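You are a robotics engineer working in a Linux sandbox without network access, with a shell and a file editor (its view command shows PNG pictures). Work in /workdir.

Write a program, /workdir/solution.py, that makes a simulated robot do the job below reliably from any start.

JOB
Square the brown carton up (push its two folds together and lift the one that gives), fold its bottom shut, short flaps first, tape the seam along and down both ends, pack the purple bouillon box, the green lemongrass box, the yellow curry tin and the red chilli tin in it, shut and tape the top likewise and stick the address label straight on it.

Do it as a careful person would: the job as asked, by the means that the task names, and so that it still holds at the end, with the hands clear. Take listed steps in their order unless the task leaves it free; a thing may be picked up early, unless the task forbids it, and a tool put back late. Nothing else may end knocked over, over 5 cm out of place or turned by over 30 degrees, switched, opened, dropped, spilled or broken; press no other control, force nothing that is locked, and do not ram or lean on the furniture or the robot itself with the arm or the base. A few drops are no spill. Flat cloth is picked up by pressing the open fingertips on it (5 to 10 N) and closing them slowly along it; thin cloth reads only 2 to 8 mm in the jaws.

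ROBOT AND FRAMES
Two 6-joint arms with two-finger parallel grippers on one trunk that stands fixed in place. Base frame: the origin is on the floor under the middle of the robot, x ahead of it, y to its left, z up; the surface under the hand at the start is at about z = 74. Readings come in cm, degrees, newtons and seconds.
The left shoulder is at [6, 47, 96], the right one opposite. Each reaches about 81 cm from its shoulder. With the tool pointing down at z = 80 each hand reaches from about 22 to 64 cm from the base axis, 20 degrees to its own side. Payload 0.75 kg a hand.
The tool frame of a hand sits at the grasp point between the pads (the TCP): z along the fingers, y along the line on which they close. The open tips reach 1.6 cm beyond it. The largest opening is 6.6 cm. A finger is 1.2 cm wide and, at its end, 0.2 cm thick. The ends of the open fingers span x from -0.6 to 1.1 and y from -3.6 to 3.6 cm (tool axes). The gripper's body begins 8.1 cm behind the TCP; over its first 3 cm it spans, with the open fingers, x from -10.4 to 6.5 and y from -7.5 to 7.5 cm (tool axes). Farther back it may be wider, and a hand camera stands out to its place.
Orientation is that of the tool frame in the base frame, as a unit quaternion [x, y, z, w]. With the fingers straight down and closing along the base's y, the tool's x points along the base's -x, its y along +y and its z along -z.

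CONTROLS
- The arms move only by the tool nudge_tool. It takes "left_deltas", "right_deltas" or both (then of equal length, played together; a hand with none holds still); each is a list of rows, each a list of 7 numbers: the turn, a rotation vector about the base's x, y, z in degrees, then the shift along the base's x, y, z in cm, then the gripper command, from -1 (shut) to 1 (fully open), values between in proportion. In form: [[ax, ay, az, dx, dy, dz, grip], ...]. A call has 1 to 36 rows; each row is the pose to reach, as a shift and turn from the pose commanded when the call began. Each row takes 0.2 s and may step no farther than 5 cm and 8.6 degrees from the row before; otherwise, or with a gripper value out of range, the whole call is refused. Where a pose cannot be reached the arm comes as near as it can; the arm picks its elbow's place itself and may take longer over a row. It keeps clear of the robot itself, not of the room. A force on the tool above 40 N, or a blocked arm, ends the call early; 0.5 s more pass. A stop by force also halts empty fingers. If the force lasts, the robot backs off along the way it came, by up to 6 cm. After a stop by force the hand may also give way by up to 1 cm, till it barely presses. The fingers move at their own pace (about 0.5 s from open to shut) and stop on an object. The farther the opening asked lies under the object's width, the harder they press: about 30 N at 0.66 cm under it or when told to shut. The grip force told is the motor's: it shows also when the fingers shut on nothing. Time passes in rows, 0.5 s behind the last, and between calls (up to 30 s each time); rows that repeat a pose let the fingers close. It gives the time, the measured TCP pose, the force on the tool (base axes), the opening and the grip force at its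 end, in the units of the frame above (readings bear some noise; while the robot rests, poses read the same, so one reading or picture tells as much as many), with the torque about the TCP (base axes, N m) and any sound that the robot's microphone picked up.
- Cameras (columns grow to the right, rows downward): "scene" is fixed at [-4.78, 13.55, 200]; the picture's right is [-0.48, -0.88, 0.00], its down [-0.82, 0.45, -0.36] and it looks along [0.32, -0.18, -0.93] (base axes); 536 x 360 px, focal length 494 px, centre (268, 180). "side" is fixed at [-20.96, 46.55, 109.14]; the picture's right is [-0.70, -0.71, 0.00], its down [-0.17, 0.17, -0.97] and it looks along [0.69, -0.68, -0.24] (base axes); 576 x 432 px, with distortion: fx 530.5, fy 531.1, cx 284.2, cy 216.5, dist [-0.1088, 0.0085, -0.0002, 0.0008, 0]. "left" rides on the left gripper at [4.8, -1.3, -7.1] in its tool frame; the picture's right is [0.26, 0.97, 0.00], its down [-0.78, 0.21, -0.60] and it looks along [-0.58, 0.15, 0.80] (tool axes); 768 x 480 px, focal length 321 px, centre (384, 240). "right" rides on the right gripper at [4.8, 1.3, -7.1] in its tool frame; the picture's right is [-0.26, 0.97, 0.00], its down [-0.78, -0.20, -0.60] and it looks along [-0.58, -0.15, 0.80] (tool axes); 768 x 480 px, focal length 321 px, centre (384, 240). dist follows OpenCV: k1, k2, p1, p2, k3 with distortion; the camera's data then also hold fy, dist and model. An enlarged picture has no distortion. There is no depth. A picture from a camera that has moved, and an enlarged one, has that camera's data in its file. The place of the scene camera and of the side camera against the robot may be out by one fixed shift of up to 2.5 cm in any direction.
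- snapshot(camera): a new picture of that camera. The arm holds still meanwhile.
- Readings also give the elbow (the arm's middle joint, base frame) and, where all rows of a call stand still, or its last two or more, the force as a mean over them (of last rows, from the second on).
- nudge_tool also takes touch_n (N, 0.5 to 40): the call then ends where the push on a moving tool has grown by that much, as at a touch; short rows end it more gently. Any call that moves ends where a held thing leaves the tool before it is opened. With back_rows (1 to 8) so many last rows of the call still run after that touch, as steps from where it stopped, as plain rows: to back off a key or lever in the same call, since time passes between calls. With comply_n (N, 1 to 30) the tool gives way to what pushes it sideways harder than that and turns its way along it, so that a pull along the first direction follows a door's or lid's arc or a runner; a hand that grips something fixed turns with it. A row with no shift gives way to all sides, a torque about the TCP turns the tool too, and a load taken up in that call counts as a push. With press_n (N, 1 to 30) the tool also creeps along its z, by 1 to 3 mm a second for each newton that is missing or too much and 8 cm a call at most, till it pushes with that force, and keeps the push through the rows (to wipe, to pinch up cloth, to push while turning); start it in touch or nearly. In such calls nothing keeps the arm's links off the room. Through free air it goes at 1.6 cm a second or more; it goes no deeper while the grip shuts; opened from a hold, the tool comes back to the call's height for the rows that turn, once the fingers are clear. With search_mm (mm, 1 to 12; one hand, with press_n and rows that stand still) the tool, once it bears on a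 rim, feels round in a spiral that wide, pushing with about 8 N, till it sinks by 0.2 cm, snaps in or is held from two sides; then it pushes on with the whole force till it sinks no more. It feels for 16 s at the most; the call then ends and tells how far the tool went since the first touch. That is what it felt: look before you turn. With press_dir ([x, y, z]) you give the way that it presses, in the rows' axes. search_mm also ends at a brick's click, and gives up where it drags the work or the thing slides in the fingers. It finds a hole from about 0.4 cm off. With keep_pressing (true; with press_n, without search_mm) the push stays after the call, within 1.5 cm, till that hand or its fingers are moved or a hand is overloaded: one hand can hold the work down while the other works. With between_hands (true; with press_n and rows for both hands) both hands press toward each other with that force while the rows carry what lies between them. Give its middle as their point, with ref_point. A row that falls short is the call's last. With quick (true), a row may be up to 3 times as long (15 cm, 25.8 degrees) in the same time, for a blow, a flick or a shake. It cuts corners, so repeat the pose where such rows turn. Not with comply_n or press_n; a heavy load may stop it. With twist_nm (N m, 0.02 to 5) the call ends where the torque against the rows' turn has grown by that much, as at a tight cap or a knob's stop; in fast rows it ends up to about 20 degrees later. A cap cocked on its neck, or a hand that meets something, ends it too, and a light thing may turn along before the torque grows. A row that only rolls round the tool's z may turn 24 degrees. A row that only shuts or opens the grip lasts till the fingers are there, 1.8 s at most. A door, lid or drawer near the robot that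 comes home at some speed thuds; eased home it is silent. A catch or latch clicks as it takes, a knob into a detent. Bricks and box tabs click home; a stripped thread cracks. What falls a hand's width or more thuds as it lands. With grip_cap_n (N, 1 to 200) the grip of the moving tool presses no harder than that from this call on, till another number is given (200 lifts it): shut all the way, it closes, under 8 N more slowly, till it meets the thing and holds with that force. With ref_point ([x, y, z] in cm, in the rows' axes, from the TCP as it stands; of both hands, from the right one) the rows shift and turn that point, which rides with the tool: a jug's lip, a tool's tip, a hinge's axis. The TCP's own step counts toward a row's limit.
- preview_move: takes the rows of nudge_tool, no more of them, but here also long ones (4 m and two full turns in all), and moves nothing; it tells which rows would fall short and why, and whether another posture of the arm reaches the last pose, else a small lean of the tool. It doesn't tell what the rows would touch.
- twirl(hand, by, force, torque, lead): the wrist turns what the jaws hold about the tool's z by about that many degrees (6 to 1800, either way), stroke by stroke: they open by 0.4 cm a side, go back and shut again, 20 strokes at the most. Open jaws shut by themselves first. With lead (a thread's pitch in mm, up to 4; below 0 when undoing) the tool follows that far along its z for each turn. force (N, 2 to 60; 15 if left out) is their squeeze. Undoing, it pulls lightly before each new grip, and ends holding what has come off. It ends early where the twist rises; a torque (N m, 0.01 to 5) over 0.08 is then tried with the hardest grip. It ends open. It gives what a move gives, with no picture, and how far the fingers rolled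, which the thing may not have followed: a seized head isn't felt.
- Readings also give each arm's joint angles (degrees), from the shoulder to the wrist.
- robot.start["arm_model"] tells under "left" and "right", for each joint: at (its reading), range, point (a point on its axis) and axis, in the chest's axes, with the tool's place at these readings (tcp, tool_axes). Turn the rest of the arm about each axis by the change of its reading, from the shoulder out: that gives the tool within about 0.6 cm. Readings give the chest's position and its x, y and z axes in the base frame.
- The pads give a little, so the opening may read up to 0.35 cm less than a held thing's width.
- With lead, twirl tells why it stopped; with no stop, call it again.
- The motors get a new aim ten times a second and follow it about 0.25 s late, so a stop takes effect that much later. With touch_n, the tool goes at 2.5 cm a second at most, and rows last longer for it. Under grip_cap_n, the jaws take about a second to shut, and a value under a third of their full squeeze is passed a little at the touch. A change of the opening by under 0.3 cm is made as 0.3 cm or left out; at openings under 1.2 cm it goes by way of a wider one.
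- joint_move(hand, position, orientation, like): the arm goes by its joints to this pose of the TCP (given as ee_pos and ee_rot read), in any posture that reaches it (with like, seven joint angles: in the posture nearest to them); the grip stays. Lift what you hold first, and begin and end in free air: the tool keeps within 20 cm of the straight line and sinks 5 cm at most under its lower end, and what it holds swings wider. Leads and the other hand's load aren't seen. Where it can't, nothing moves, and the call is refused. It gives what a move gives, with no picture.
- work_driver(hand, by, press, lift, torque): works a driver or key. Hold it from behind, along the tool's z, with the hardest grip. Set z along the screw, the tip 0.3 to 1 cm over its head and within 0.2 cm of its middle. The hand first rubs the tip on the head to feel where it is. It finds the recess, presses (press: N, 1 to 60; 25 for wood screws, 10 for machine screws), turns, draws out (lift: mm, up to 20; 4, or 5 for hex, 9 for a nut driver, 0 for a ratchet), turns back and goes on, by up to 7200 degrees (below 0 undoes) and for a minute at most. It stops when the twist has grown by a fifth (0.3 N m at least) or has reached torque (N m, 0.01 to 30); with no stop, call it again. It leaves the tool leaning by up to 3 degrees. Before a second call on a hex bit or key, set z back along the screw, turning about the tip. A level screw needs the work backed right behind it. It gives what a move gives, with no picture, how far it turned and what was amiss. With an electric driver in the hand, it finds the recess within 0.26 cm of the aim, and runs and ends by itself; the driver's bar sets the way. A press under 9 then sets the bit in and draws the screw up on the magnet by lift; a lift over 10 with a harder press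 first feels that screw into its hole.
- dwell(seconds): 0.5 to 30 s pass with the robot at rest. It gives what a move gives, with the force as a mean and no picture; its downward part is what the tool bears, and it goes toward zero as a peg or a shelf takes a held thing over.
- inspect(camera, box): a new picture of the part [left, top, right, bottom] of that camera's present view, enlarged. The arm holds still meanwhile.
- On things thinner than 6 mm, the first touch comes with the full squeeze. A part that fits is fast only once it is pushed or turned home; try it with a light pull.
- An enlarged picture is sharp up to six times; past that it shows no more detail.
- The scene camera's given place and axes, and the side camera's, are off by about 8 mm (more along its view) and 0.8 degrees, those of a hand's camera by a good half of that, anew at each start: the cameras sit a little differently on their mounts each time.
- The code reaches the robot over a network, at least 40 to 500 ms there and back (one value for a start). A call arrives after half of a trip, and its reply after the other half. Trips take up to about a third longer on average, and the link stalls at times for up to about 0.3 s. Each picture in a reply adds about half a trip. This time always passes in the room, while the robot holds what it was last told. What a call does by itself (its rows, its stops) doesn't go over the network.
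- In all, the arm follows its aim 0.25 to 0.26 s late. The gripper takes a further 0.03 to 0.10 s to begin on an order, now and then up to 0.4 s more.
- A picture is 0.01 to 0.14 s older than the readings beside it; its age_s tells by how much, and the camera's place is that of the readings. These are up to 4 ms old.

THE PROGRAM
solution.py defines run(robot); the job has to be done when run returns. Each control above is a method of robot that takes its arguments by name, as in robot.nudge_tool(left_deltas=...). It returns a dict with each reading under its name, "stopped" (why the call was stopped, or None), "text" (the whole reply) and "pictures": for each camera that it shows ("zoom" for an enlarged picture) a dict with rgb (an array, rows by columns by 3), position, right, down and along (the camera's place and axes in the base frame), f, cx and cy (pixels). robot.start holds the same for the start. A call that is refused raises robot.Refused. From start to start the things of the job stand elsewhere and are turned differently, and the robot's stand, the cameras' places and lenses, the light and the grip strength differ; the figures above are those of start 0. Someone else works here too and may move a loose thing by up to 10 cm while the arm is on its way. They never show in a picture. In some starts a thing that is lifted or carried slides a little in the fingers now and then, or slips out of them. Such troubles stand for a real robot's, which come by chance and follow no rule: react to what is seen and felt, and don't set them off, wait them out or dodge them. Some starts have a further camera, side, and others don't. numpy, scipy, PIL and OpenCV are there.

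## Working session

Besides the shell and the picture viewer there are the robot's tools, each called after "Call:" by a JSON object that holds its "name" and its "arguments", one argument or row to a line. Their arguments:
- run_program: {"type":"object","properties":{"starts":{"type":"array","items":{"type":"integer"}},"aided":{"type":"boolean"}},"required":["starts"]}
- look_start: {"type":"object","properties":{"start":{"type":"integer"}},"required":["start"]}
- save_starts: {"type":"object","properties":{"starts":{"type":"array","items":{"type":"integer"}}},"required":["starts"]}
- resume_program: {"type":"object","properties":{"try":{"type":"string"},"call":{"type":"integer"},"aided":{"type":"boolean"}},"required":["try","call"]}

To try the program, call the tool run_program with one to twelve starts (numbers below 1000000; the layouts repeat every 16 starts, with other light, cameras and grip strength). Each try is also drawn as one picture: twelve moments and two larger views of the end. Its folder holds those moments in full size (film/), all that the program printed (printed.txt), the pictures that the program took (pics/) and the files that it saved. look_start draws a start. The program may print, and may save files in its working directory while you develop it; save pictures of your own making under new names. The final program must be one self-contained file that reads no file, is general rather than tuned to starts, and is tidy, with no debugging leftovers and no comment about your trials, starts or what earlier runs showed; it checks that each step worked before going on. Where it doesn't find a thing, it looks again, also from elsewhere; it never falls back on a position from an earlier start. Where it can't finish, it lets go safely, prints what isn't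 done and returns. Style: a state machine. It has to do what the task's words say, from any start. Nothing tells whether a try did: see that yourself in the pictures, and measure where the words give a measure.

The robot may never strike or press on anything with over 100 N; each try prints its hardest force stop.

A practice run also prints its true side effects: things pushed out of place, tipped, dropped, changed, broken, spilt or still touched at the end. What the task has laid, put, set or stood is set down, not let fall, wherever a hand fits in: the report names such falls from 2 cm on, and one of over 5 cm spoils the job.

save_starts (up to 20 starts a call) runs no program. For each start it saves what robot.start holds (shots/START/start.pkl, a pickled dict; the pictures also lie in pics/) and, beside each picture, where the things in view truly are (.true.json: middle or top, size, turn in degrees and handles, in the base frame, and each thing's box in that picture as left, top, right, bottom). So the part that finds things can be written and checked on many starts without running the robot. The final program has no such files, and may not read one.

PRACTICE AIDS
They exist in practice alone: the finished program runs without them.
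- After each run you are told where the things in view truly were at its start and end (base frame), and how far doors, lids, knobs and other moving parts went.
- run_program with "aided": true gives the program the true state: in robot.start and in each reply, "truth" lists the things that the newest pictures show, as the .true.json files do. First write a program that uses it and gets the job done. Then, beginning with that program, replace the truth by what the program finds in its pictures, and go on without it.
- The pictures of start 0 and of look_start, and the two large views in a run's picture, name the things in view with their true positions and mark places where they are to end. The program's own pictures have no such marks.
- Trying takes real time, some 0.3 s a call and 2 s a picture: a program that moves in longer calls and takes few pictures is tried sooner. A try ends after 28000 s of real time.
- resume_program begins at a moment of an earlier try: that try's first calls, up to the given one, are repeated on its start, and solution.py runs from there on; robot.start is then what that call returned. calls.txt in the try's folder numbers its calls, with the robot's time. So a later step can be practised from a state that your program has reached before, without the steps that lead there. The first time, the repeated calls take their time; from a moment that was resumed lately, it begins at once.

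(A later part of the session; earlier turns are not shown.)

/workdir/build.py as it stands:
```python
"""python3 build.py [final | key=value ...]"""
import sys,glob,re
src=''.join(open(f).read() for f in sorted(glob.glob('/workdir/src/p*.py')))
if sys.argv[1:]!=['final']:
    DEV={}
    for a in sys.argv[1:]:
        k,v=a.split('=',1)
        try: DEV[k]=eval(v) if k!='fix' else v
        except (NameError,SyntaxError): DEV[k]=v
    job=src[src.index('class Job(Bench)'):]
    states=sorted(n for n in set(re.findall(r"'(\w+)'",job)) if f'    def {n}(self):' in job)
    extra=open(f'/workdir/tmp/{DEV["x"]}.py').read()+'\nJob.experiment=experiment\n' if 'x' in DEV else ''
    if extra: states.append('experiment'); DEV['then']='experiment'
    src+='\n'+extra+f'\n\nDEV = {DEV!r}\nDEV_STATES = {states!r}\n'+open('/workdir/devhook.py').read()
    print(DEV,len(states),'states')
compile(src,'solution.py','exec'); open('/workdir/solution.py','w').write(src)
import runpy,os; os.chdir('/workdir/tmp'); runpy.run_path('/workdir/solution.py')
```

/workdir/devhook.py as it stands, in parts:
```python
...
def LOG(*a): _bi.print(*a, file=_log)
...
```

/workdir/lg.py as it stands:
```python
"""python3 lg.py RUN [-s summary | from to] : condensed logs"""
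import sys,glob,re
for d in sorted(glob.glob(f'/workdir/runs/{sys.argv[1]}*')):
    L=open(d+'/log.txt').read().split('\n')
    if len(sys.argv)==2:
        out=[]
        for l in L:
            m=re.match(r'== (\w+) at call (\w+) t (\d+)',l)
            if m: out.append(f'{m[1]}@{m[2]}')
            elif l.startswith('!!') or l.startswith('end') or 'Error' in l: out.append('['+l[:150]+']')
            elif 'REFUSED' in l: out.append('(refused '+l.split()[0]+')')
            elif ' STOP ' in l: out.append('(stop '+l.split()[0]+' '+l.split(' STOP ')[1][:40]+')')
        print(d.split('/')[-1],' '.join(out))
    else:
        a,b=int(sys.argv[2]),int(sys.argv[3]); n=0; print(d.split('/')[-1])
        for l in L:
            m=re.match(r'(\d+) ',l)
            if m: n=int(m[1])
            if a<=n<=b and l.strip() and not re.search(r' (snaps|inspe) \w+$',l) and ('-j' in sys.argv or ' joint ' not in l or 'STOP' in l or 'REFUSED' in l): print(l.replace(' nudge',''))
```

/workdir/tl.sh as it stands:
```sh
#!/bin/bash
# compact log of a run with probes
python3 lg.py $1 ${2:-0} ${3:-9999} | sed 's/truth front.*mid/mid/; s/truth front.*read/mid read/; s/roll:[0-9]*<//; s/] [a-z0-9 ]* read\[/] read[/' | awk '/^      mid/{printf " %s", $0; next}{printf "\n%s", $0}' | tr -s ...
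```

View /workdir/runs/130_start87/film.png

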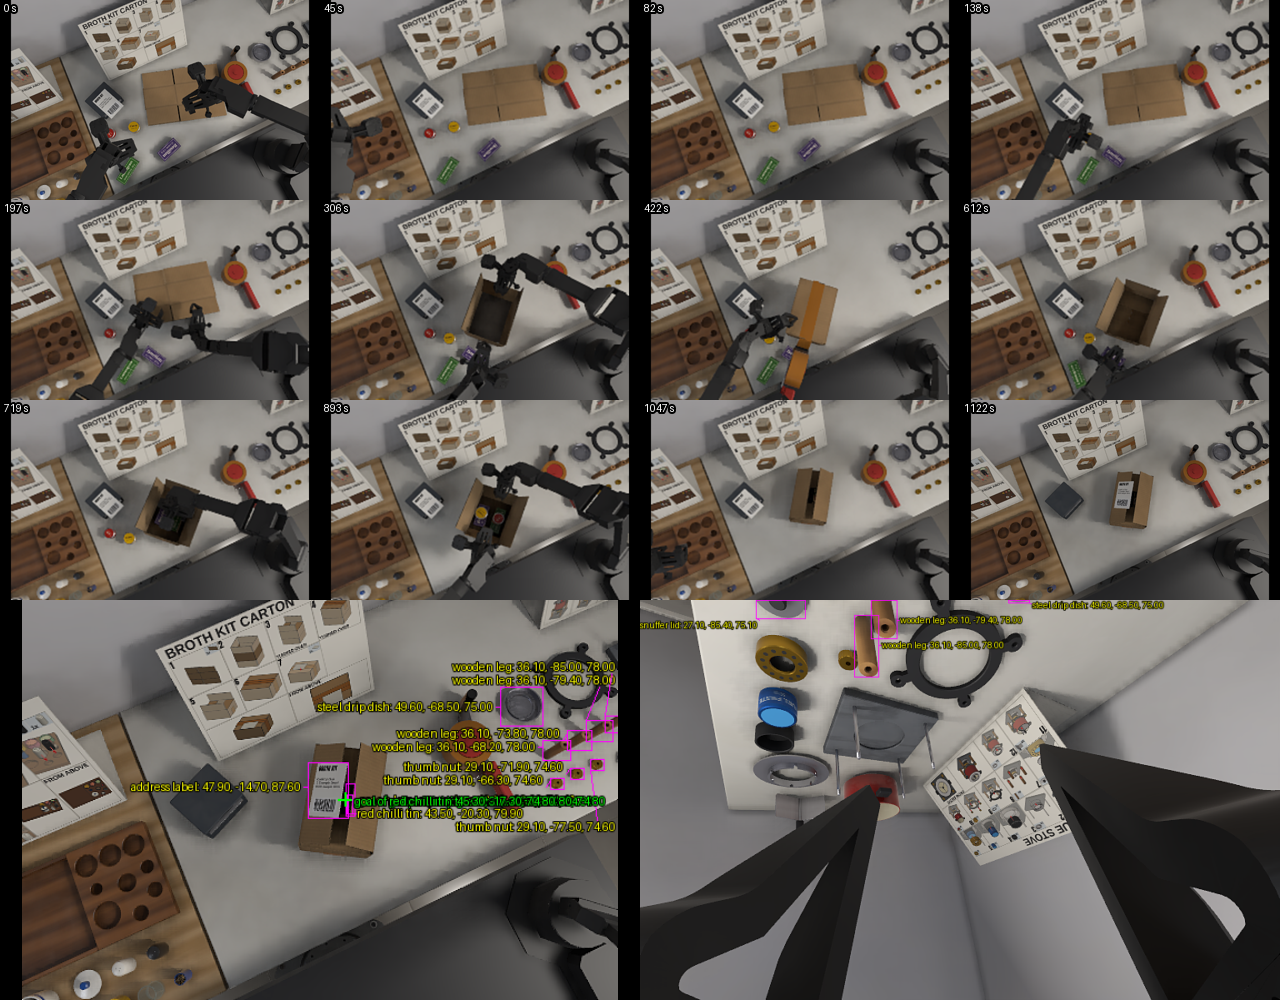

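```bash
cd /workdir; ./tl.sh 130_start87 766 800 200 | head -50; sed -n 440,780p src/p6_job.py
```

```text
130_start87
 fit 767_001 card share 0.33 n 85 x[41.2 -14.1 -34.6 96.4 90. 90. 90. 90. 90. 90. 89.9 89.9] sd 0.86
 truth front[51.1 -11.7 79.2] yaw -35.0 tilt 90 
 fit 768_002 card share 0.80 n 348 x[47.2 -18.2 -34.7 93. 90. 90. 90. 90. 90. 90. 89.9 89.9] sd 0.03
 truth front[51.1 -11.7 79.2] yaw -35.0 tilt 90 
 fit 770_003 paper share 1.00 n 94 x[55.9 8. 23.7] sd 0.05 | label [55.7, 8.0, 81.5] -66.0 t0
771 1056s stick_label:2043 L1 tip[32.9 69.7 105 ] lag[0.1 0.2 0 ] a0 F[3 3 -0] w3.48
 fit 774_004 paper share 0.97 n 70 x[56.1 8.2 24.2] sd 0.11 | label [55.7, 8.0, 81.5] -66.0 t0 | feeder [58.1, 9.0, 77.7] -66.0 t0
775 1062s stick_label:2046 L3 tip[48.5 5 81.2] lag[0 -0.2 0.3] a1 F[-6 10 3] w3.48
776 1063s stick_label:2047 L2 tip[48.5 4.6 81.4] lag[0.1 0 0.3] a1 F[-2 5 2] w3.48
777 1064s stick_label:2048 L5 tip[51.7 6.4 81.5] lag[0.4 -0.2 0.2] a1 F[-7 10 2] w3.48
778 1065s stick_label:2049 L2 tip[51.6 6.2 81.8] lag[0.4 -0 -0 ] a0 F[-12 12 9] w0.25
779 1070s stick_label:2050 L23 tip[43.4 2.5 96.6] lag[0.2 0.1 -0.1] a1 F[4 -9 -2] w0.00
780 1072s stick_label:2051 R1 tip[33.2 -69.4 105.2] lag[0.1 -0 -0 ] a0 F[1 -0 1] w0.00
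 fit 785_005 card share 0.69 n 227 x[47.2 -18.2 -34.5 92.7 90. 90. 90. 90. 90. 90. 89.9 89.9] sd 0.04 mid[47. -18.2 79.2] b53 f53 l90 r95 sq88
786 1079s stick_label:2056 L2 tip[46.8 -14 95.2] lag[0 -0.3 0.5] a1 F[1 -2 2] w0.00
787 1082s stick_label:2057 L16 tip[45.3 -13.4 86.2] lag[-0 0.2 -0.8] a1 F[1 -3 4] w0.00
788 1087s stick_label:2059 R21 tip[49.2 -15.6 84.9] lag[-0.3 -0.1 -0.8] a1 F[-1 -2 20] w0.00
789 1088s stick_label:2060 L2 tip[45.2 -13.2 85.3] lag[0 -0 0] a0 F[1 -2 2] w0.82
790 1091s stick_label:2061 L9 tip[42.2 -11.3 85.9] lag[0.1 0.1 0 ] a0 F[5 -10 -5] w0.82
791 1092s stick_label:2062 L4 tip[37 -8 91] lag[0.3 0.2 -0.3] a0 F[3 -8 -5] w0.82
792 1094s stick_label:2064 R8 tip[47.6 -14.6 84.9] lag[-0.8 0.4 -0.8] a1 F[2 -2 17] w0.00
793 1096s stick_label:2064 R7 tip[45.6 -13.4 84.9] lag[-0.5 0.4 -0.8] a1 F[-3 -5 15] w0.00
794 1098s stick_label:2065 R4 tip[44.8 -13.3 91.9] lag[0.2 0.2 0.2] a0 F[2 1 -4] w0.00
== check_label at call 797 t 1104 cpu 2
 fit 798_006 card share 0.77 n 199 x[45.7 -17.6 -34.6 93.2 90. 90. 90. 90. 90. 90. 89.9 89.9] sd 0.04
 truth front[49.6 -11. 79.2] yaw -34.0 tilt 90 
 fit 799_007 paper share 0.39 n 37 x[48.5 -15.1 -26.3] sd 0.10 | label [47.9, -14.7, 87.6] -126.0 t37
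 check_label:2074

        aside = at(box.pose, (19, -3, box.top + 22))
        first, last = bearing(grip - arm.shoulder), bearing(aside - arm.shoulder)
        above = lambda t: arm.shoulder + heading(first + t * (last - first)) * 38 + Z * 21
        path = [pose(R, grip + (above(0) - grip) * (1 - cosd(a), 1 - cosd(a), sind(a))) for a in (20, 40, 60, 90)]
        total = (box.state[2] - 90 - bearing(R[:, 0])) % 360 - 360 * (wrap(bearing(R[:, 0]) - first) < 0)
        path += [pose(turn(Z, total * k / 4) @ R, above(k / 8)) for k in range(1, 5)]
        return path + [pose(box.pose[:3, :3] @ aim(tilt(Y, 55), -Y), aside)]

    def fetch_gun(self):
        """Lift the gun by its handle, so that it hangs nose down. After a slip it still goes back to where it first lay."""
        arm, gun = self.right, self.gun
        if self.gun_home is not None:
            gun.yaws = range(-180, 180, 4)
        self.locate([gun], [arm])
        grip = lambda T, twist: T @ pose(aim(-Z, heading(twist)), HANDLE + Z * (GUN_LEVEL + 0.1))
        path = lambda twist: [shifted(grip(gun.pose, twist), Z * 9), grip(gun.pose, twist)] + self.gun_lift(grip(gun.pose, twist))
        twist = max(range(-16, 17, 2), key=lambda twist: min(arm.plan(path(twist))[0], 4) - abs(twist) / 10)
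        arm.grip(OPEN, hold=0)
        arm.goto(path(twist))
        self.sight(gun, arm)
        arm.move(grip(gun.pose, twist), cm=1.5)
        arm.grip(0, grip_cap_n=200)
        if not 1.4 < arm.width < 3:
            raise Trouble('missed the gun\'s handle')
        if self.gun_home is None:
            self.gun_home = grip(gun.pose, twist)
        self.gun_grip, self.put_back = pose(aim(V(cosd(GUN_ANGLE), 0, -sind(GUN_ANGLE)), X), HANDLE - Z * 0.4), self.lay_gun
        arm.move(path(twist)[2:], deg=8, loaded=True, carrying=True)
        del self.hands.obstacles[gun.name]
        return 'return_gun' if self.labelled else 'hang_gun'

    def hang_gun(self):
        """Measure how the gun hangs; in a lighter grip, swivel it to the angle at which the arm reaches both ends of the carton."""
        arm, wrist = self.right, pose(p=-HAND * Z)
        show = self.with_gun(17, 2.5, 3)
        for swivels in range(3):
            arm.move(show, cm=2.5, deg=4, hold=3, loaded=True, carrying=True)
            if not self.see_gun(range(-30, 57, 2)):
                raise Trouble('cannot see how the gun hangs')
            miss = np.degrees(np.arccos(self.gun_grip[0, 2])) - GUN_ANGLE
            if abs(miss) < 5 or swivels == 2:
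                break
            arm.grip(0, grip_cap_n=6)
            arm.move(show @ wrist @ pose(turn(Y, 15 * np.sign(miss) - 2)) @ inv(wrist), deg=3, hold=3, loaded=True, carrying=True)
            arm.grip(0, grip_cap_n=200)
            self.gun_grip = self.gun_grip @ pose(turn(Y, miss))
        self.sag = np.zeros(3)
        self.roll((17, 2.5, 3), cm=1.5)
        self.see_gun()
        return 'tape'

    def with_gun(self, x, z, lean, push=0.0):
        """Tool pose that sets the roller at x and z and has it push along the seam; arm, wrist and pads give under that."""
        T = gun_pose(x, z, lean) @ self.gun_grip
        moment = push * (T[2, 3] - z) + 1.6 * (x - T[0, 3])
        return self.box.pose @ pose(turn(Y, -0.06 * moment) @ T[:3, :3], T[:3, 3] + V(0.39 * push, 0.14 * abs(push), self.box.top))

    def see_gun(self, swivels=(0, -3, 3)):
        """Fit the gun's pose in the hand, starting from the likeliest of some turns about the line between the pads; tells whether it is seen."""
        tool, G = self.right.pose, inv(self.gun_grip)
        views = [self.eyes.hand(self.left), self.eyes.scene(at(tool @ G, GUN_TAPE), 8)]
        model = lambda x: at(tool @ nudged(x, np.zeros(3)) @ G, GUN_TAPE)
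        start = likeliest(views, 'tape', model, [V(0, 0, 0, 0, a, 0) for a in sorted(swivels, key=abs)])
        fit = Fit(views, 'tape', model, start, (0.4, 0.3, 0.4, 1.5, 3, 1.5), 16)
        seen = fit.share > 0.17 and fit.count > 20
        if seen:
            self.gun_grip = inv(nudged(fit.x, np.zeros(3)) @ G)
            self.right.held = at(inv(self.gun_grip), GUN_TAPE.reshape(-1, 3)[::3])
        return seen

    def roll(self, *waypoints, borne=False, cm=0.6, deg=3):
        """Move the roller through places given as for with_gun; unless the carton bears it, note how far it trails."""
        arm, roller = self.right, at(inv(self.gun_grip), ROLLER)
        arm.move([shifted(self.with_gun(*w), self.sag) for w in waypoints], cm=cm, deg=deg, loaded=True, carrying=True)
        if not borne:
            self.sag = at(arm.goal, roller) - at(arm.pose, roller)

    def hear(self, sound, otherwise):
        if sound not in self.hands.heard:
            raise Trouble(otherwise)

    def dab(self, x, z, lean, push):
        """Tap the roller briskly on an end wall; tells whether it met the wall and whether tape came off the roll."""
        side = np.sign(x)
        self.roll((x + 2.2 * side, z, lean), cm=1.5, deg=5)
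        self.roll((x, z, lean, -side * push), borne=True, cm=4.8, deg=8.4)
        met, heard = -side * self.right.lag @ self.box.pose[:3, 0] > 0.55, self.hands.heard
        self.roll((x + 2.2 * side, z, lean), borne=True, cm=2, deg=5)
        return met, 'rip' in heard + self.hands.heard

    def stick(self, x, levels, lean, pushes):
        """Dab at two levels. Where the tape does not take, dab again: lower if the roller went over the rim, else harder
        and for another swivel of the gun, which is measured at the right wall and tried out at the left one."""
        misses, lower, taken = 0, 0.0, False
        for level, swivels in zip(levels, ((-1, 0, -3, -3, 10), (0, 0))):
            for k, swivel in enumerate(swivels):
                if x < 0:
                    self.gun_grip = self.gun_grip @ pose(turn(Y, swivel))
                elif k:
                    self.see_gun()
                z = level - lower + np.clip(-3.4 - level, -0.1 * k, 0.2 * k)
                met, took = self.dab(x, z, lean, pushes[min(misses, len(pushes) - 1)])
                taken |= took
                if took:
                    break
                if met or taken or x > 0:
                    misses += 1
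                else:
                    lower += 0.6
            if not taken:
                raise Trouble('the tape does not stick to the wall')

    def tape(self):
        """Lay the tape up the right wall, along the seam and down the left wall, then tip the blade into it.
        Tape that is being laid is heard ripping off its roll. As far as the dabs pry the jaws apart, the gun droops in them."""
        left, end = self.left, 11 + BOARD + 1.2
        self.roll((end + 2.5, -3.5, -6), cm=1.5, deg=4)
        self.stick(end, (-4.5, -1.7), -6, (3.5, 4.5, 5.5, 6))
        self.roll((end + 1, 2.5, 0), (10, 2.4, 5), cm=1.2)
        self.see_box(left, needed=False)
        self.see_gun()
        self.roll((10, -1, 5), (1, -1, 5), borne=True)
        self.hear('rip', 'the tape did not stick to the seam')
        top = self.box.pose @ pose(p=Z * self.box.top)
        brace = lambda camera, y, z: top @ tip_pose(aim(tilt(V(0.9, -1, 0), 45), camera * V(1, 0.9, 0)), V(-4, y, z), camera * OPEN / 2)
        way = lambda camera: [brace(camera, 11, 7), brace(camera, 8, 2.5), brace(camera, 5.3, 1.2), brace(camera, 5.8, -3.8)]
        left.move([shifted(left.goal, Z * 8), shifted(left.goal, top[:3, :3] @ V(-4, 6, 11))], OPEN, cm=1.5, loaded=True)
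        camera = left.choose((1, -1), way)
        left.goto(way(camera))
        left.move(way(camera)[1:], cm=1.2, loaded=True)
        self.see_box(left, needed=False)
        self.roll((-10.4, -1, 8), (-10.4, 1.8, 8), borne=True)
        self.roll((-end - 2.2, 1.8, 58), cm=2, deg=5)
        width = self.right.width
        self.stick(-end, (-1.6, -3.2), 58, (3.8, 4.4, 4.8))
        x, z = -end, -4.3 + np.clip(4 * (self.right.width - width), 0, 0.8)
        for lean in (45, 38, 34, 31, 29, 27, 23):
            self.roll((x, z, lean, 3.2), borne=True)
            if 'snap' in self.hands.heard:
                break
            x += np.clip(1.2 - self.right.lag @ self.box.pose[:3, 0], 0, 0.5)
        self.hear('snap', 'the blade did not cut the tape')
        self.roll((-14.5, -4.5, 35), (-15, 2.5, 42), cm=1.5, deg=6)
        left.move(way(camera)[2::-1], loaded=True)
        return 'return_gun'

    def lay_gun(self):
        """Set the gun's nose on the table where it lay, and lower the handle."""
        arm, home = self.right, self.gun_home
        if arm.width < 1.4:
            raise Trouble('the gun has slipped from the hand')
        x = at(inv(self.box.pose), at(arm.pose @ inv(self.gun_grip), ROLLER))[0]
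        out = min(4, 46 - norm((home[:3, 3] - arm.shoulder)[:2]))
        lay = [shifted(home, home[:3, 0] * s + Z * (z - 3)) for s, z in
               ((out, 26), (out, 19.5), (out - 3.4, 16.3), (out - 6.5, 12), ((out - 6.5) / 2, 7.3), (0, 3.2))]
        over = [self.with_gun(max(x, -11), 4, 25 * (x < 0)), self.with_gun(max(x, 0), 4, 0), self.with_gun(14, 4, 0)]
        arm.move(over + self.gun_lift(home)[-2:2:-1] + lay[:1], deg=8, loaded=True, carrying=True)
        arm.move(lay[1:], cm=1.5, loaded=True, carrying=True)
        arm.held = np.zeros((0, 3))
        arm.grip(OPEN)
        arm.shift(Z * 11, loaded=True)
        self.gun.place = place_of(home @ pose(np.diag([1, -1, -1]), HANDLE * (-1, 1, 0)))
        self.note(self.gun)

    def return_gun(self):
        self.park(self.left)
        self.put_back = None
        self.lay_gun()
        home = self.gun.pose
        self.park(self.right)
        self.locate([self.gun], [self.right])
        if (gap(self.gun.pose, home) > (3.5, 15)).any():
            raise Trouble('the gun is not back in its place')
        self.gun_home = None
        return None if self.labelled else 'check_tape'

    def check_tape(self):
        box = self.box
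        self.see_box()
        seam = at(box.pose, [(x, y, box.top) for x in np.arange(-10.5, 11, 0.5) for y in (-0.7, 0.7)])
        aside = box.pose[:3, 1] * 4.7
        shares = [coverage(self.eyes.scene(box.points), seam, aside)]
        self.hands.move({}, {arm: OPEN for arm in self.hands.arms}, hold=0)
        for arm in self.hands.arms:
            end = at(box.pose, [(-11.35 * arm.sign, y, box.top - z) for z in (0.8, 1.6, 2.4, 3.2) for y in (-0.7, 0.7)])
            sides = [box.pose[:3, :3] @ V(-x * arm.sign, y, 14) for x in (11, 16) for y in (-6, 0, 6)]
            shares.append(coverage(self.peek(arm, end.mean(0), sides), end, aside))
            self.park(arm)
        if None in shares or shares[0] < 0.93 or min(shares) < 0.85:
            raise Trouble('the tape does not cover the seam and both ends')
        self.done = 6 if box.upright else 3
        return 'stick_label' if box.upright else 'turn_over'

    def hold_shut(self):
        """After trouble with the shutting or the taping: press the long flaps down again."""
        box, left = self.box, self.left
        box.known = {LEFT, RIGHT}
        self.see_box()
        press = lambda x, z: box.pose @ tip_pose(aim(tilt(X, 45), -X), V(x, 0, box.top + z))
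        left.grip(OPEN, hold=0)
        left.goto([press(-5, 8), press(-6.3, -3)])
        left.move([press(-5, 0.5), press(-6.3, -3)], cm=1, hold=3, loaded=True)
        self.check_shut()
        self.see_box(left)
        return 'fetch_gun'

    # Turning over and packing

    def turn_over(self):
        """Clasp two opposite edges, roll the carton over about the line between the hands and set it down."""
        box, corner = self.box, V(11.35 - 3.3 * sind(40), 3.3 * cosd(40) - 7.85, 0)
        spot, last = V(self.work[0], self.work[1] + 1.5), -88
        self.see_box()

        def clasp(arm, middle, line, roll, pitch, press):
            B = pose(turn(heading(line), roll) @ turn(Z, line - bearing(corner)), middle)
            inward = arm.sign * heading(-40)
            R = B[:3, :3] @ aim(inward, Z)
            return tip_pose(turn(np.cross(Z, R[:, 2]), 90 - pitch) @ R, at(B, -arm.sign * corner + inward * press))

        def legs(way):
            a, b, c = at(box.pose, Z * 11.5), V(43, -8, TABLE + 23), V(*spot, TABLE + 6.4)
            line = box.state[2] + bearing(corner)
            return [[(a + Z * 5, line, 0, 50, -5.5), (a, line, 0, 50, -4.5)], [(a, line, 0, 50, 1.3)],
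                    [(a + Z * 5, line, 0, 50, 1.3), (b, -85, 0, 90, 1.6)], [(b, -85, way * r, 90, 1.6) for r in range(30, 181, 30)],
                    [(c + Z * 7, last, 180, 50, 1.3), (c, last, 180, 50, 1.3)],
                    [(c, last, 180, 50, -1), (c + Z * 2, last, 180, 48, -4.5), (c + Z * 8, last, 180, 48, -7)]]
        path = lambda arm, way: [clasp(arm, *x) for leg in legs(way) for x in leg]
        way = max((1, -1), key=lambda way: min(arm.plan(path(arm, way))[0] for arm in self.hands.arms))
        self.hands.move({}, {arm: OPEN for arm in self.hands.arms}, hold=0)
        for arm in self.hands.arms:
            arm.goto(path(arm, way))
        self.see_box(*self.hands.arms)
        for k, (leg, cm) in enumerate(zip(legs(way), (2, 1, 2, 2, 1.5, 1.5))):
            self.hands.move({arm: [clasp(arm, *x) for x in leg] for arm in self.hands.arms}, cm=cm, deg=6, loaded=k > 0)
        self.box = Box((*spot, last + bearing(corner)), 90, True)
        self.note(self.box)
        return 'open_top'

    def open_top(self):
        """Bend the long flaps outward, so that the hand fits in."""
        left, right = self.hands.arms
        box = self.box
        self.park(left, right)
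        self.see_box()
        self.centre_box()
        pinches = {right: (FRONT, self.pinch_flap(right, FRONT, 3, (-30, -15, 0, 15, 30), angles=(-55,))),
                   left: (BACK, self.pinch_flap(left, BACK, 5, (45,), angles=(-55,)))}
        flare = lambda angles, r=5.3, **how: self.hands.move(
            {arm: [box.hinge(k) @ shifted(pinch(a, r), Y * min(0, a + 20) / 15 * (arm is left)) for a in angles]
             for arm, (k, pinch) in pinches.items()}, loaded=True, **how)
        flare((-20, -37, -55), deg=5, hold=6)
        flare((-37, -24))
        self.hands.move({}, {left: 4, right: 4}, loaded=True)
        flare((-24,), 12.5)
        box.flaps[[FRONT, BACK]] = -24
        self.note(box)
        self.park(left, right)
        self.see_box()
        if box.flaps[[FRONT, BACK]].max() > -14:
            raise Trouble('the top does not stay open')
        return 'pack'

    def packing_path(self, good, K, facing, roll):
        """Tool poses down into the carton: the boxes lie side by side in its middle, clear of the short flaps' swing,
        and each tin stands on a box. The hand rolls to reach a side while its body stays between the flaps."""
        pitch = min(0, 15 - np.degrees(np.arccos(-K[2, 2])))
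        path = []
        for z, share in ((19.5 - good.level, 0), (8, 0), (4, 1), (0, 1)):
            T = pose(turn(X, roll * good.row * share) @ turn(Z, facing) @ turn(Y, pitch) @ turn(Z, -bearing(K[:3, 0])))
            foot = V(0, (3.7 if good.round else 3.25) * good.row * share, good.level + z - at(T, good.hull)[:, 2].min())
            path.append(self.box.pose @ shifted(T, foot) @ K)
        return path

    def pack(self):
        arm, box, good = self.right, self.box, self.loose[0]
        self.park(self.left, self.right)
        self.see_box()
        if self.find_inside(good, arm, glance=True):
            return 'pack' if self.loose else 'short_flaps'
        self.locate(self.loose, self.hands.arms)
        grasps = list(self.packing_grasps(good, good.place))
        if not grasps:
            self.bring_in_reach(good)
            return 'pack'
        K = arm.choose(grasps, lambda K: [good.pose @ K])
        self.take(good, arm, K)
        good.level = self.floor_for(good)

        def worth(how):
            path = self.packing_path(good, K, *how)
            hand = np.vstack([at(T, arm.shapes[round(good.width + 1)]) for T in dense(path, 1.5)])
            return box.room_inside(hand) - how[1] / 50 + min(arm.plan(path)[0], 5)
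        try:
            how = max([(facing, roll) for facing in (0, 180) for roll in range(8, 21, 2)], key=worth)
            arm.goto(self.packing_path(good, K, *how))
            self.check_grip(good, arm)
            self.see_box(arm)
            path = self.packing_path(good, K, *how)
            arm.move(path[0])
            arm.settle(path[0], 1)
            path = [shifted(T, arm.lag) for T in path]
            arm.move(path[1], cm=2, carrying=True)
            arm.move(path[2:], cm=1.2, loaded=True, carrying=True)
            if arm.lag[2] < -1:
                path[2:] = [shifted(T, box.pose[:3, 1] * 0.7 * good.row) for T in path[2:]]
                arm.move(path[2:], cm=1.2, loaded=True, carrying=True)
        finally:
            good.level = 0.0
        self.release(good, arm)
        arm.move(path[2::-1], cm=2, loaded=True)
        if not self.find_inside(good, arm):
            raise Trouble(f'the {good.name} is not in the carton')
        return 'pack' if self.loose else 'short_flaps'

    def floor_for(self, good):
        return 2 * BOARD + sum(g.height for g in self.packed if g.row == good.row)

    def find_inside(self, good, arm, glance=False):
        """Look into the carton for a good; one that is found there counts as packed."""
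        x, y = self.box.state[:2]
        target = V(x, y, TABLE + 3)
        view = self.eyes.scene(self.box.points) if glance else self.peek(arm, target, [Z * 31 + heading(a) * 2 for a in (0, 180)])
        good.level = self.floor_for(good)
        place = good.seek(view, (x - 10, x + 10, y - 10, y + 10))
        if place is None or (np.abs(at(inv(self.box.pose), V(*place[:2], 0))[:2]) > (10, 6.5)).any():
            good.level = 0.0
            return False
        good.place = place
        good.fit([view], place)
        self.hands.obstacles.pop(good.name, None)
        self.packed.append(good)
        self.done = 3 if self.loose else 4
        return True

    # The label

    def clear_of_box(self, path):
        """If the left hand would meet the shut carton on a path, slide the carton along its length with that hand's fingertips."""
        box, left = self.box, self.left
        hand = np.vstack([at(T, left.shapes[4]) for T in dense(path, 1)])
```

```bash
cd /workdir; python3 build.py
```

```text
{} 19 states
```

Call:
{"name": "run_program", "arguments": {
  "starts": [87],
  "aided": true
}}

```text
start 87: the program ran to its end; ended at 1168 s after 853 calls; force stops 0; side effects: none; picture: runs/131_start87/film.png
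truly, at the start (base frame, cm): brown carton middle [49.2, -17.8, 74.2], turned -107.0 degrees; purple bouillon box middle [26.9, -7.8, 75.6], turned 107.0 degrees; brown carton inside top [45.0, -16.4, 81.8], turned -107.0 degrees; green lemongrass box middle [26.4, 12.0, 75.7], turned -57.0 degrees; yellow curry tin middle [42.3, 2.2, 75.9], turned -106.0 degrees; red chilli tin middle [44.3, 13.0, 75.8], turned 22.0 degrees; address label middle [55.7, 8.0, 81.5], turned -66.0 degrees; brown carton back bottom flap middle [36.3, -29.4, 75.1], turned to 0.0 degrees (shut 90.0, open 0.0); brown carton right bottom flap middle [35.6, -32.9, 74.4], turned to -0.0 degrees (shut 90.0, open 0.0); brown carton back wall middle [44.8, -32.1, 75.1], turned to 178.0 degrees (shut 90.0, open 0.0); brown carton front bottom flap middle [40.8, -15.1, 74.2], turned to 0.0 degrees (shut 90.0, open 0.0); brown carton left bottom flap middle [42.2, -11.9, 74.8], turned to 0.0 degrees (shut 90.0, open 0.0); brown carton left wall middle [50.3, -14.4, 74.8], turned to 2.0 degrees (shut 90.0, open 0.0); blue toothpick holder middle [26.2, 28.5, 76.9], turned -90.0 degrees; brown carton back top flap middle [53.3, -34.7, 75.1], turned to 0.0 degrees (shut 90.0, open 0.0); black pepper shaker middle [33.4, 31.5, 76.8], turned -90.0 degrees
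truly, at the end (base frame, cm): brown carton middle [48.6, -11.2, 79.2], turned -47.0 degrees; purple bouillon box middle [46.5, -14.4, 76.3], turned -57.0 degrees; brown carton inside top [42.9, -16.4, 74.8], turned -47.0 degrees; green lemongrass box middle [40.9, -19.2, 76.4], turned -47.0 degrees; yellow curry tin middle [46.7, -13.9, 79.8], turned -154.0 degrees; red chilli tin middle [40.9, -19.6, 79.9], turned -88.0 degrees; address label middle [45.2, -14.8, 84.5], turned -137.0 degrees; wooden leg middle [36.1, -68.2, 78.0], turned -90.0 degrees; wooden leg middle [36.1, -73.8, 78.0], turned -90.0 degrees; wooden leg middle [36.1, -79.4, 78.0], turned -90.0 degrees; thumb nut middle [29.1, -71.9, 74.6], turned -90.0 degrees; thumb nut middle [29.1, -66.3, 74.6], turned -90.0 degrees; wooden leg middle [36.1, -85.0, 78.0], turned -90.0 degrees; thumb nut middle [29.1, -77.5, 74.6], turned -90.0 degrees; snuffer lid middle [27.1, -85.4, 75.1], turned -90.0 degrees; steel drip dish middle [49.6, -68.5, 75.0], turned -90.0 degrees
truly, parts that move: brown carton back bottom flap turns from 90 (shut) to 0 (open) degrees: 0 at the start, -27.8 to 90.5 on the way, 90 at the end; brown carton right bottom flap turns from 90 (shut) to 0 (open) degrees: -0 at the start, -0.1 to 158.6 on the way, 89.7 at the end; brown carton back wall turns from 90 (shut) to 0 (open) degrees: 178 at the start, 45 to 178 on the way, 92.5 at the end; brown carton front bottom flap turns from 90 (shut) to 0 (open) degrees: 0 at the start, -1.4 to 90.4 on the way, 90 at the end; brown carton left bottom flap turns from 90 (shut) to 0 (open) degrees: 0 at the start, -0.5 to 156.3 on the way, 89.7 at the end; brown carton left wall turns from 90 (shut) to 0 (open) degrees: 2 at the start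, 2 to 135 on the way, 87.5 at the end; brown carton back top flap turns from 90 (shut) to 0 (open) degrees: 0 at the start, -54 to 90.4 on the way, 90.3 at the end; brown carton front top flap turns from 90 (shut) to 0 (open) degrees: 0 at the start, -53.2 to 90.4 on the way, 90.4 at the end
stand_up: the back flap is not between the fingers
pack: the red chilli tin is not where it was
The carton is packed, taped and labelled.
```

```bash
cd /workdir; n=$(grep -n '== stick_label' runs/131_start87/log.txt | head -1 | sed 's/.*call \([0-9]*\).*/\1/'); ./tl.sh 131_start87 $n $((n+22)) 150 | head -24; grep '^!!\|^== stand\|^== make' runs/131_start87/log.txt
```

```text
131_start87
== stick_label at call 812 t 1102 cpu 68
 fit 813_167 card share 0.88 n 217 x[40.7 -15.4 -43.7 92.7 90. 90. 90. 90. 90. 90. 90. 89.9] sd 0.04
 truth front[45.6 -9.6 79.2] yaw -44.0 tilt 90 
 fit 815_168 paper share 1.00 n 94 x[55.9 8. 23.7] sd 0.05 | label [55.7, 8.0, 81.5] -66.0 t0
816 1103s clear_of_box:2023<stick_label:2042 L1 tip[33 69.8 105.2] lag[0 0 -0.1] a0 F[1 0 -4] w6.59
820 1114s clear_of_box:2025<stick_label:2042 L28 tip[32.6 -7.9 88.1] lag[-0 0.2 -0.1] a0 F[0 -2 -4] w6.59
 fit 823_169 card share 0.87 n 197 x[43. -17.4 -46.3 92.8 90. 90. 90. 90. 90. 90. 90. 89.8] sd 0.04
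 truth front[48.2 -11.8 79.2] yaw -46.0 tilt 90 
824 1120s stick_label:2043 L1 tip[33.1 69.9 105.3] lag[-0.1 -0 -0.3] a0 F[1 -0 -2] w3.50
 fit 827_170 paper share 1.00 n 72 x[56. 8.1 24.1] sd 0.10 | label [55.7, 8.0, 81.5] -66.0 t0 | feeder [58.1, 9.0, 77.7] -66.0 t0
828 1125s stick_label:2046 L3 tip[48.5 4.9 81.7] lag[-0.1 -0.2 -0.2] a1 F[-6 11 3] w3.50
829 1126s stick_label:2047 L2 tip[48.3 4.6 81.2] lag[0.2 -0.1 0.2] a1 F[-5 10 4] w3.50
830 1128s stick_label:2048 L5 tip[51.8 6.2 80.8] lag[0.1 -0.1 0.6] a1 F[-5 12 4] w3.50
831 1129s stick_label:2049 L2 tip[52.2 6.1 82.2] lag[-0.3 -0 -0.8] a1 F[-2 -1 11] w0.06
832 1134s stick_label:2050 L23 tip[43.5 2.3 96.3] lag[-0 0.2 0.1] a1 F[1 -0 -4] w0.00
833 1135s stick_label:2051 R1 tip[33.2 -69.3 105.1] lag[0.2 -0.1 0 ] a0 F[3 -2 1] w0.00

== make_room at call 63 t 81 cpu 5
== make_room at call 98 t 115 cpu 11
== make_room at call 123 t 143 cpu 13
== make_room at call 138 t 155 cpu 13
== stand_up at call 138 t 155 cpu 14
!! stand_up: the back flap is not between the fingers
== make_room at call 176 t 204 cpu 14
== make_room at call 191 t 218 cpu 15
== stand_up at call 191 t 218 cpu 16
!! pack: the red chilli tin is not where it was
!! The carton is packed, taped and labelled.
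```

View /workdir/runs/131_start87/film.png

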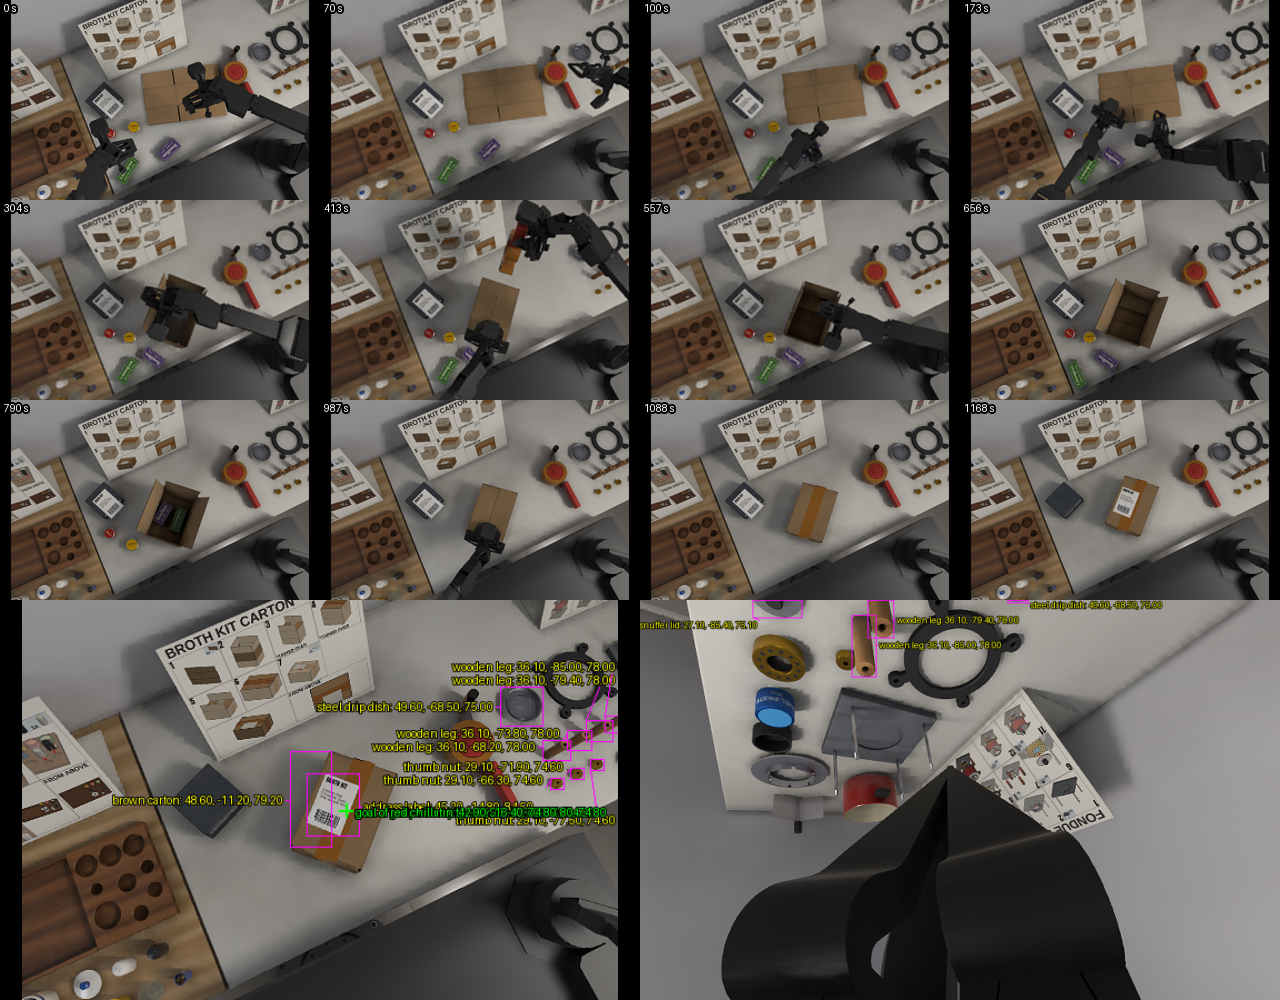

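```bash
cd /workdir; python3 build.py final; rm -rf tmp/src_132; cp -r src tmp/src_132; wc -l solution.py; grep -n "LOG\|DEV\|truth\|open(\|pickle\|imwrite" solution.py; python3 -m pyflakes solution.py 2>&1 | head; md5sum solution.py
```

```text
2082 solution.py
python3.13: No module named pyflakes
de37918694620609b24c3f3aa698f194  solution.py
```

Call:
{"name": "run_program", "arguments": {
  "starts": [88,89,90,91,92,93,94,95,96,97,98,99],
  "aided": false
}}

```text
start 88: the program ran to its end; ended at 1227 s after 694 calls; force stops 0; side effects: none; picture: runs/132_start88/film.png
truly, at the start (base frame, cm): purple bouillon box middle [36.5, 14.4, 75.6], turned 177.0 degrees; brown carton inside top [38.8, -3.4, 81.8], turned -76.0 degrees; green lemongrass box middle [39.8, 23.9, 75.7], turned 159.0 degrees; yellow curry tin middle [52.4, 16.5, 75.9], turned -108.0 degrees; red chilli tin middle [52.5, 27.1, 75.8], turned 156.0 degrees; address label middle [62.8, 21.5, 81.5], turned -105.0 degrees; black pepper shaker middle [43.4, 46.5, 76.8], turned -90.0 degrees; blue toothpick holder middle [36.2, 43.5, 76.9], turned -90.0 degrees; brown carton back bottom flap middle [38.0, -19.0, 75.1], turned to 0.0 degrees (shut 90.0, open 0.0); brown carton front bottom flap middle [34.5, -4.5, 74.2], turned to 0.0 degrees (shut 90.0, open 0.0); brown carton left bottom flap middle [34.1, -1.0, 74.8], turned to 0.0 degrees (shut 90.0, open 0.0); label feeder middle [65.3, 20.9, 77.7], turned -105.0 degrees; white salt shaker middle [43.4, 54.0, 76.8], turned -90.0 degrees; brown carton right bottom flap middle [39.2, -22.4, 74.4], turned to -0.0 degrees (shut 90.0, open 0.0); small sherry glass middle [36.2, 50.5, 76.8], turned -90.0 degrees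; brown carton back wall middle [46.6, -17.0, 75.1], turned to 178.0 degrees (shut 90.0, open 0.0)
truly, at the end (base frame, cm): brown carton middle [46.9, -7.5, 79.2], turned -46.0 degrees; purple bouillon box middle [44.5, -9.9, 76.3], turned -38.0 degrees; brown carton inside top [41.4, -12.8, 74.8], turned -46.0 degrees; green lemongrass box middle [39.2, -15.4, 76.4], turned 135.0 degrees; yellow curry tin middle [45.0, -9.9, 79.8], turned -17.0 degrees; red chilli tin middle [38.8, -15.1, 79.9], turned 73.0 degrees; address label middle [44.2, -10.5, 84.5], turned -136.0 degrees; green dip pot middle [36.2, 67.2, 75.8], turned -90.0 degrees; yellow dip pot middle [36.2, 58.5, 75.8], turned -90.0 degrees; brass flame cover middle [38.1, -78.8, 74.9], turned -90.0 degrees; broth cup lid middle [43.4, 63.0, 75.4], turned -90.0 degrees; white salt shaker middle [43.4, 54.0, 76.8], turned -90.0 degrees; small sherry glass middle [36.2, 50.5, 76.8], turned -90.0 degrees; thumb nut middle [45.6, -75.7, 74.6], turned -90.0 degrees; wooden leg middle [46.1, -53.2, 78.0], turned -90.0 degrees; black pepper shaker middle [43.4, 46.5, 76.8], turned -90.0 degrees
truly, parts that move: brown carton back bottom flap turns from 90 (shut) to 0 (open) degrees: 0 at the start, -28.1 to 90.5 on the way, 90 at the end; brown carton front bottom flap turns from 90 (shut) to 0 (open) degrees: 0 at the start, -1.5 to 90.4 on the way, 90 at the end; brown carton left bottom flap turns from 90 (shut) to 0 (open) degrees: 0 at the start, 0 to 153.7 on the way, 89.7 at the end; brown carton right bottom flap turns from 90 (shut) to 0 (open) degrees: -0 at the start, -0.1 to 158.7 on the way, 89.7 at the end; brown carton back wall turns from 90 (shut) to 0 (open) degrees: 178 at the start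, 45 to 178 on the way, 92.5 at the end; brown carton left wall turns from 90 (shut) to 0 (open) degrees: 2 at the start, 2 to 135 on the way, 87.5 at the end; brown carton right wall turns from 90 (shut) to 0 (open) degrees: 2 at the start, 2 to 89.9 on the way, 87.5 at the end; brown carton left top flap turns from 90 (shut) to 0 (open) degrees: 0 at the start, -0.1 to 153.9 on the way, 91.9 at the end
The carton is packed, taped and labelled.

start 89: the program ran to its end; ended at 440 s after 307 calls; force stops 0; side effects: none; picture: runs/132_start89/film.png
truly, at the start (base frame, cm): brown carton middle [48.3, -12.5, 74.2], turned -102.0 degrees; purple bouillon box middle [27.0, -9.3, 75.6], turned -124.0 degrees; brown carton inside top [43.9, -11.6, 81.8], turned -102.0 degrees; green lemongrass box middle [29.4, 8.9, 75.7], turned 153.0 degrees; yellow curry tin middle [44.8, 7.2, 75.9], turned -115.0 degrees; red chilli tin middle [36.9, 17.5, 75.8], turned 82.0 degrees; address label middle [56.7, 9.0, 81.5], turned -103.0 degrees; brown carton back bottom flap middle [36.5, -25.3, 75.1], turned to 0.0 degrees (shut 90.0, open 0.0); brown carton front bottom flap middle [39.6, -10.6, 74.2], turned to 0.0 degrees (shut 90.0, open 0.0); brown carton left bottom flap middle [40.7, -7.3, 74.8], turned to 0.0 degrees (shut 90.0, open 0.0); brown carton back wall middle [45.2, -27.2, 75.1], turned to 178.0 degrees (shut 90.0, open 0.0); brown carton right bottom flap middle [36.1, -28.8, 74.4], turned to -0.0 degrees (shut 90.0, open 0.0); brown carton left wall middle [49.0, -9.1, 74.8], turned to 2.0 degrees (shut 90.0, open 0.0); brown carton right wall middle [44.4, -30.6, 74.4], turned to 2.0 degrees (shut 90.0, open 0.0); brown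 carton back top flap middle [53.9, -29.0, 75.1], turned to 0.0 degrees (shut 90.0, open 0.0); brown carton front top flap middle [57.0, -14.3, 74.2], turned to 0.0 degrees (shut 90.0, open 0.0)
truly, at the end (base frame, cm): brown carton middle [39.9, -16.5, 86.6], turned -19.0 degrees; purple bouillon box middle [27.8, 18.2, 75.6], turned -180.0 degrees; brown carton inside top [42.4, -9.3, 91.1], turned -19.0 degrees; green lemongrass box middle [29.4, 8.9, 75.7], turned 153.0 degrees; yellow curry tin middle [44.8, 7.2, 75.9], turned -115.0 degrees; red chilli tin middle [36.9, 17.5, 75.8], turned 82.0 degrees; address label middle [56.7, 9.0, 81.5], turned -103.0 degrees; wooden leg middle [36.1, -68.2, 78.0], turned -90.0 degrees; wooden leg middle [36.1, -73.8, 78.0], turned -90.0 degrees; wooden leg middle [36.1, -79.4, 78.0], turned -90.0 degrees; thumb nut middle [29.1, -66.3, 74.6], turned -90.0 degrees; thumb nut middle [29.1, -71.9, 74.6], turned -90.0 degrees; wooden leg middle [36.1, -85.0, 78.0], turned -90.0 degrees; thumb nut middle [29.1, -77.5, 74.6], turned -90.0 degrees; snuffer lid middle [27.1, -85.4, 75.1], turned -90.0 degrees; green dip pot middle [26.2, 52.2, 75.8], turned -90.0 degrees
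truly, parts that move: brown carton back bottom flap turns from 90 (shut) to 0 (open) degrees: 0 at the start, -29.1 to 90.4 on the way, 90.4 at the end; brown carton front bottom flap turns from 90 (shut) to 0 (open) degrees: 0 at the start, -1.5 to 90.3 on the way, 90.3 at the end; brown carton left bottom flap turns from 90 (shut) to 0 (open) degrees: 0 at the start, 0 to 150 on the way, 90.7 at the end; brown carton back wall turns from 90 (shut) to 0 (open) degrees: 178 at the start, 45 to 178 on the way, 92.6 at the end; brown carton right bottom flap turns from 90 (shut) to 0 (open) degrees: -0 at the start, -0.2 to 154.4 on the way, 93.4 at the end; brown carton left wall turns from 90 (shut) to 0 (open) degrees: 2 at the start, 2 to 135 on the way, 87.4 at the end; brown carton right wall turns from 90 (shut) to 0 (open) degrees: 2 at the start, 2 to 135 on the way, 87.4 at the end; brown carton back top flap turns from 90 (shut) to 0 (open) degrees: 0 at the start, 0 to 2.3 on the way, 1.3 at the end
return_gun: stopped in row 10 (right hand): the held thing left the tool; the commanded pose is now the measured one
turn_over: out of the left arm's reach
turn_over: out of the left arm's reach
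turn_over: out of the left arm's reach
turn_over: out of the left arm's reach
turn_over: out of the left arm's reach
turn_over: out of the left arm's reach
Not done: pack the goods, fold its top, tape its top, stick the label on, put the gun back.

start 90: the program ran to its end; ended at 1406 s after 877 calls; force stops 0; side effects: none; picture: runs/132_start90/film.png
truly, at the start (base frame, cm): brown carton middle [32.7, -17.0, 74.2], turned -61.0 degrees; purple bouillon box middle [28.0, 6.3, 75.6], turned -37.0 degrees; brown carton inside top [28.8, -19.2, 81.8], turned -61.0 degrees; green lemongrass box middle [30.4, 16.5, 75.7], turned 3.0 degrees; yellow curry tin middle [50.6, 1.6, 75.9], turned 10.0 degrees; red chilli tin middle [39.7, 4.4, 75.8], turned 39.0 degrees; address label middle [57.0, 13.5, 81.5], turned -88.0 degrees; blue toothpick holder middle [26.2, 28.5, 76.9], turned -90.0 degrees; black pepper shaker middle [33.4, 31.5, 76.8], turned -90.0 degrees; brown carton left top flap middle [38.5, -9.9, 74.8], turned to 0.0 degrees (shut 90.0, open 0.0); brown carton left wall middle [31.0, -13.9, 74.8], turned to 2.0 degrees (shut 90.0, open 0.0); brown carton left bottom flap middle [23.6, -18.0, 74.8], turned to 0.0 degrees (shut 90.0, open 0.0); brown carton front bottom flap middle [24.9, -21.3, 74.2], turned to 0.0 degrees (shut 90.0, open 0.0); label feeder middle [59.6, 13.6, 77.7], turned -88.0 degrees; brown carton front top flap middle [40.5, -12.8, 74.2], turned to 0.0 degrees (shut 90.0, open 0.0); brown carton back wall middle [39.9, -30.2, 75.1], turned to 178.0 degrees (shut 90.0, open 0.0)
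truly, at the end (base frame, cm): brown carton middle [46.8, -8.6, 79.2], turned -41.0 degrees; purple bouillon box middle [44.7, -11.7, 76.3], turned -37.0 degrees; brown carton inside top [41.8, -14.4, 74.8], turned -41.0 degrees; green lemongrass box middle [39.6, -17.0, 76.4], turned 139.0 degrees; yellow curry tin middle [45.6, -11.3, 79.8], turned -57.0 degrees; red chilli tin middle [39.8, -17.0, 79.9], turned -178.0 degrees; address label middle [43.7, -12.6, 84.5], turned -131.0 degrees; wooden leg middle [36.1, -68.2, 78.0], turned -90.0 degrees; wooden leg middle [36.1, -73.8, 78.0], turned -90.0 degrees; wooden leg middle [36.1, -79.4, 78.0], turned -90.0 degrees; thumb nut middle [29.1, -66.3, 74.6], turned -90.0 degrees; thumb nut middle [29.1, -71.9, 74.6], turned -90.0 degrees; wooden leg middle [36.1, -85.0, 78.0], turned -90.0 degrees; thumb nut middle [29.1, -77.5, 74.6], turned -90.0 degrees; green dip pot middle [26.2, 52.2, 75.8], turned -90.0 degrees; red tape gun middle [41.0, -51.7, 76.9], turned 10.0 degrees
truly, parts that move: brown carton left top flap turns from 90 (shut) to 0 (open) degrees: 0 at the start, 0 to 156.3 on the way, 94.7 at the end; brown carton left wall turns from 90 (shut) to 0 (open) degrees: 2 at the start, 2 to 135 on the way, 87.5 at the end; brown carton left bottom flap turns from 90 (shut) to 0 (open) degrees: 0 at the start, 0 to 155 on the way, 89.7 at the end; brown carton front bottom flap turns from 90 (shut) to 0 (open) degrees: 0 at the start, -1.3 to 90.3 on the way, 90 at the end; brown carton front top flap turns from 90 (shut) to 0 (open) degrees: 0 at the start, -53.8 to 90.5 on the way, 90.5 at the end; brown carton back wall turns from 90 (shut) to 0 (open) degrees: 178 at the start, 45 to 178 on the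 way, 92.5 at the end; brown carton back bottom flap turns from 90 (shut) to 0 (open) degrees: 0 at the start, -27.5 to 90.4 on the way, 90 at the end; brown carton back top flap turns from 90 (shut) to 0 (open) degrees: 0 at the start, -52.7 to 90.5 on the way, 90.3 at the end
make_room: the yellow curry tin is not where it was
make_room: the carton did not follow the hand
check_tape: the tape does not cover the seam and both ends
The carton is packed, taped and labelled.

start 91: the program ran to its end; ended at 568 s after 447 calls; force stops 0; side effects: none; picture: runs/132_start91/film.png
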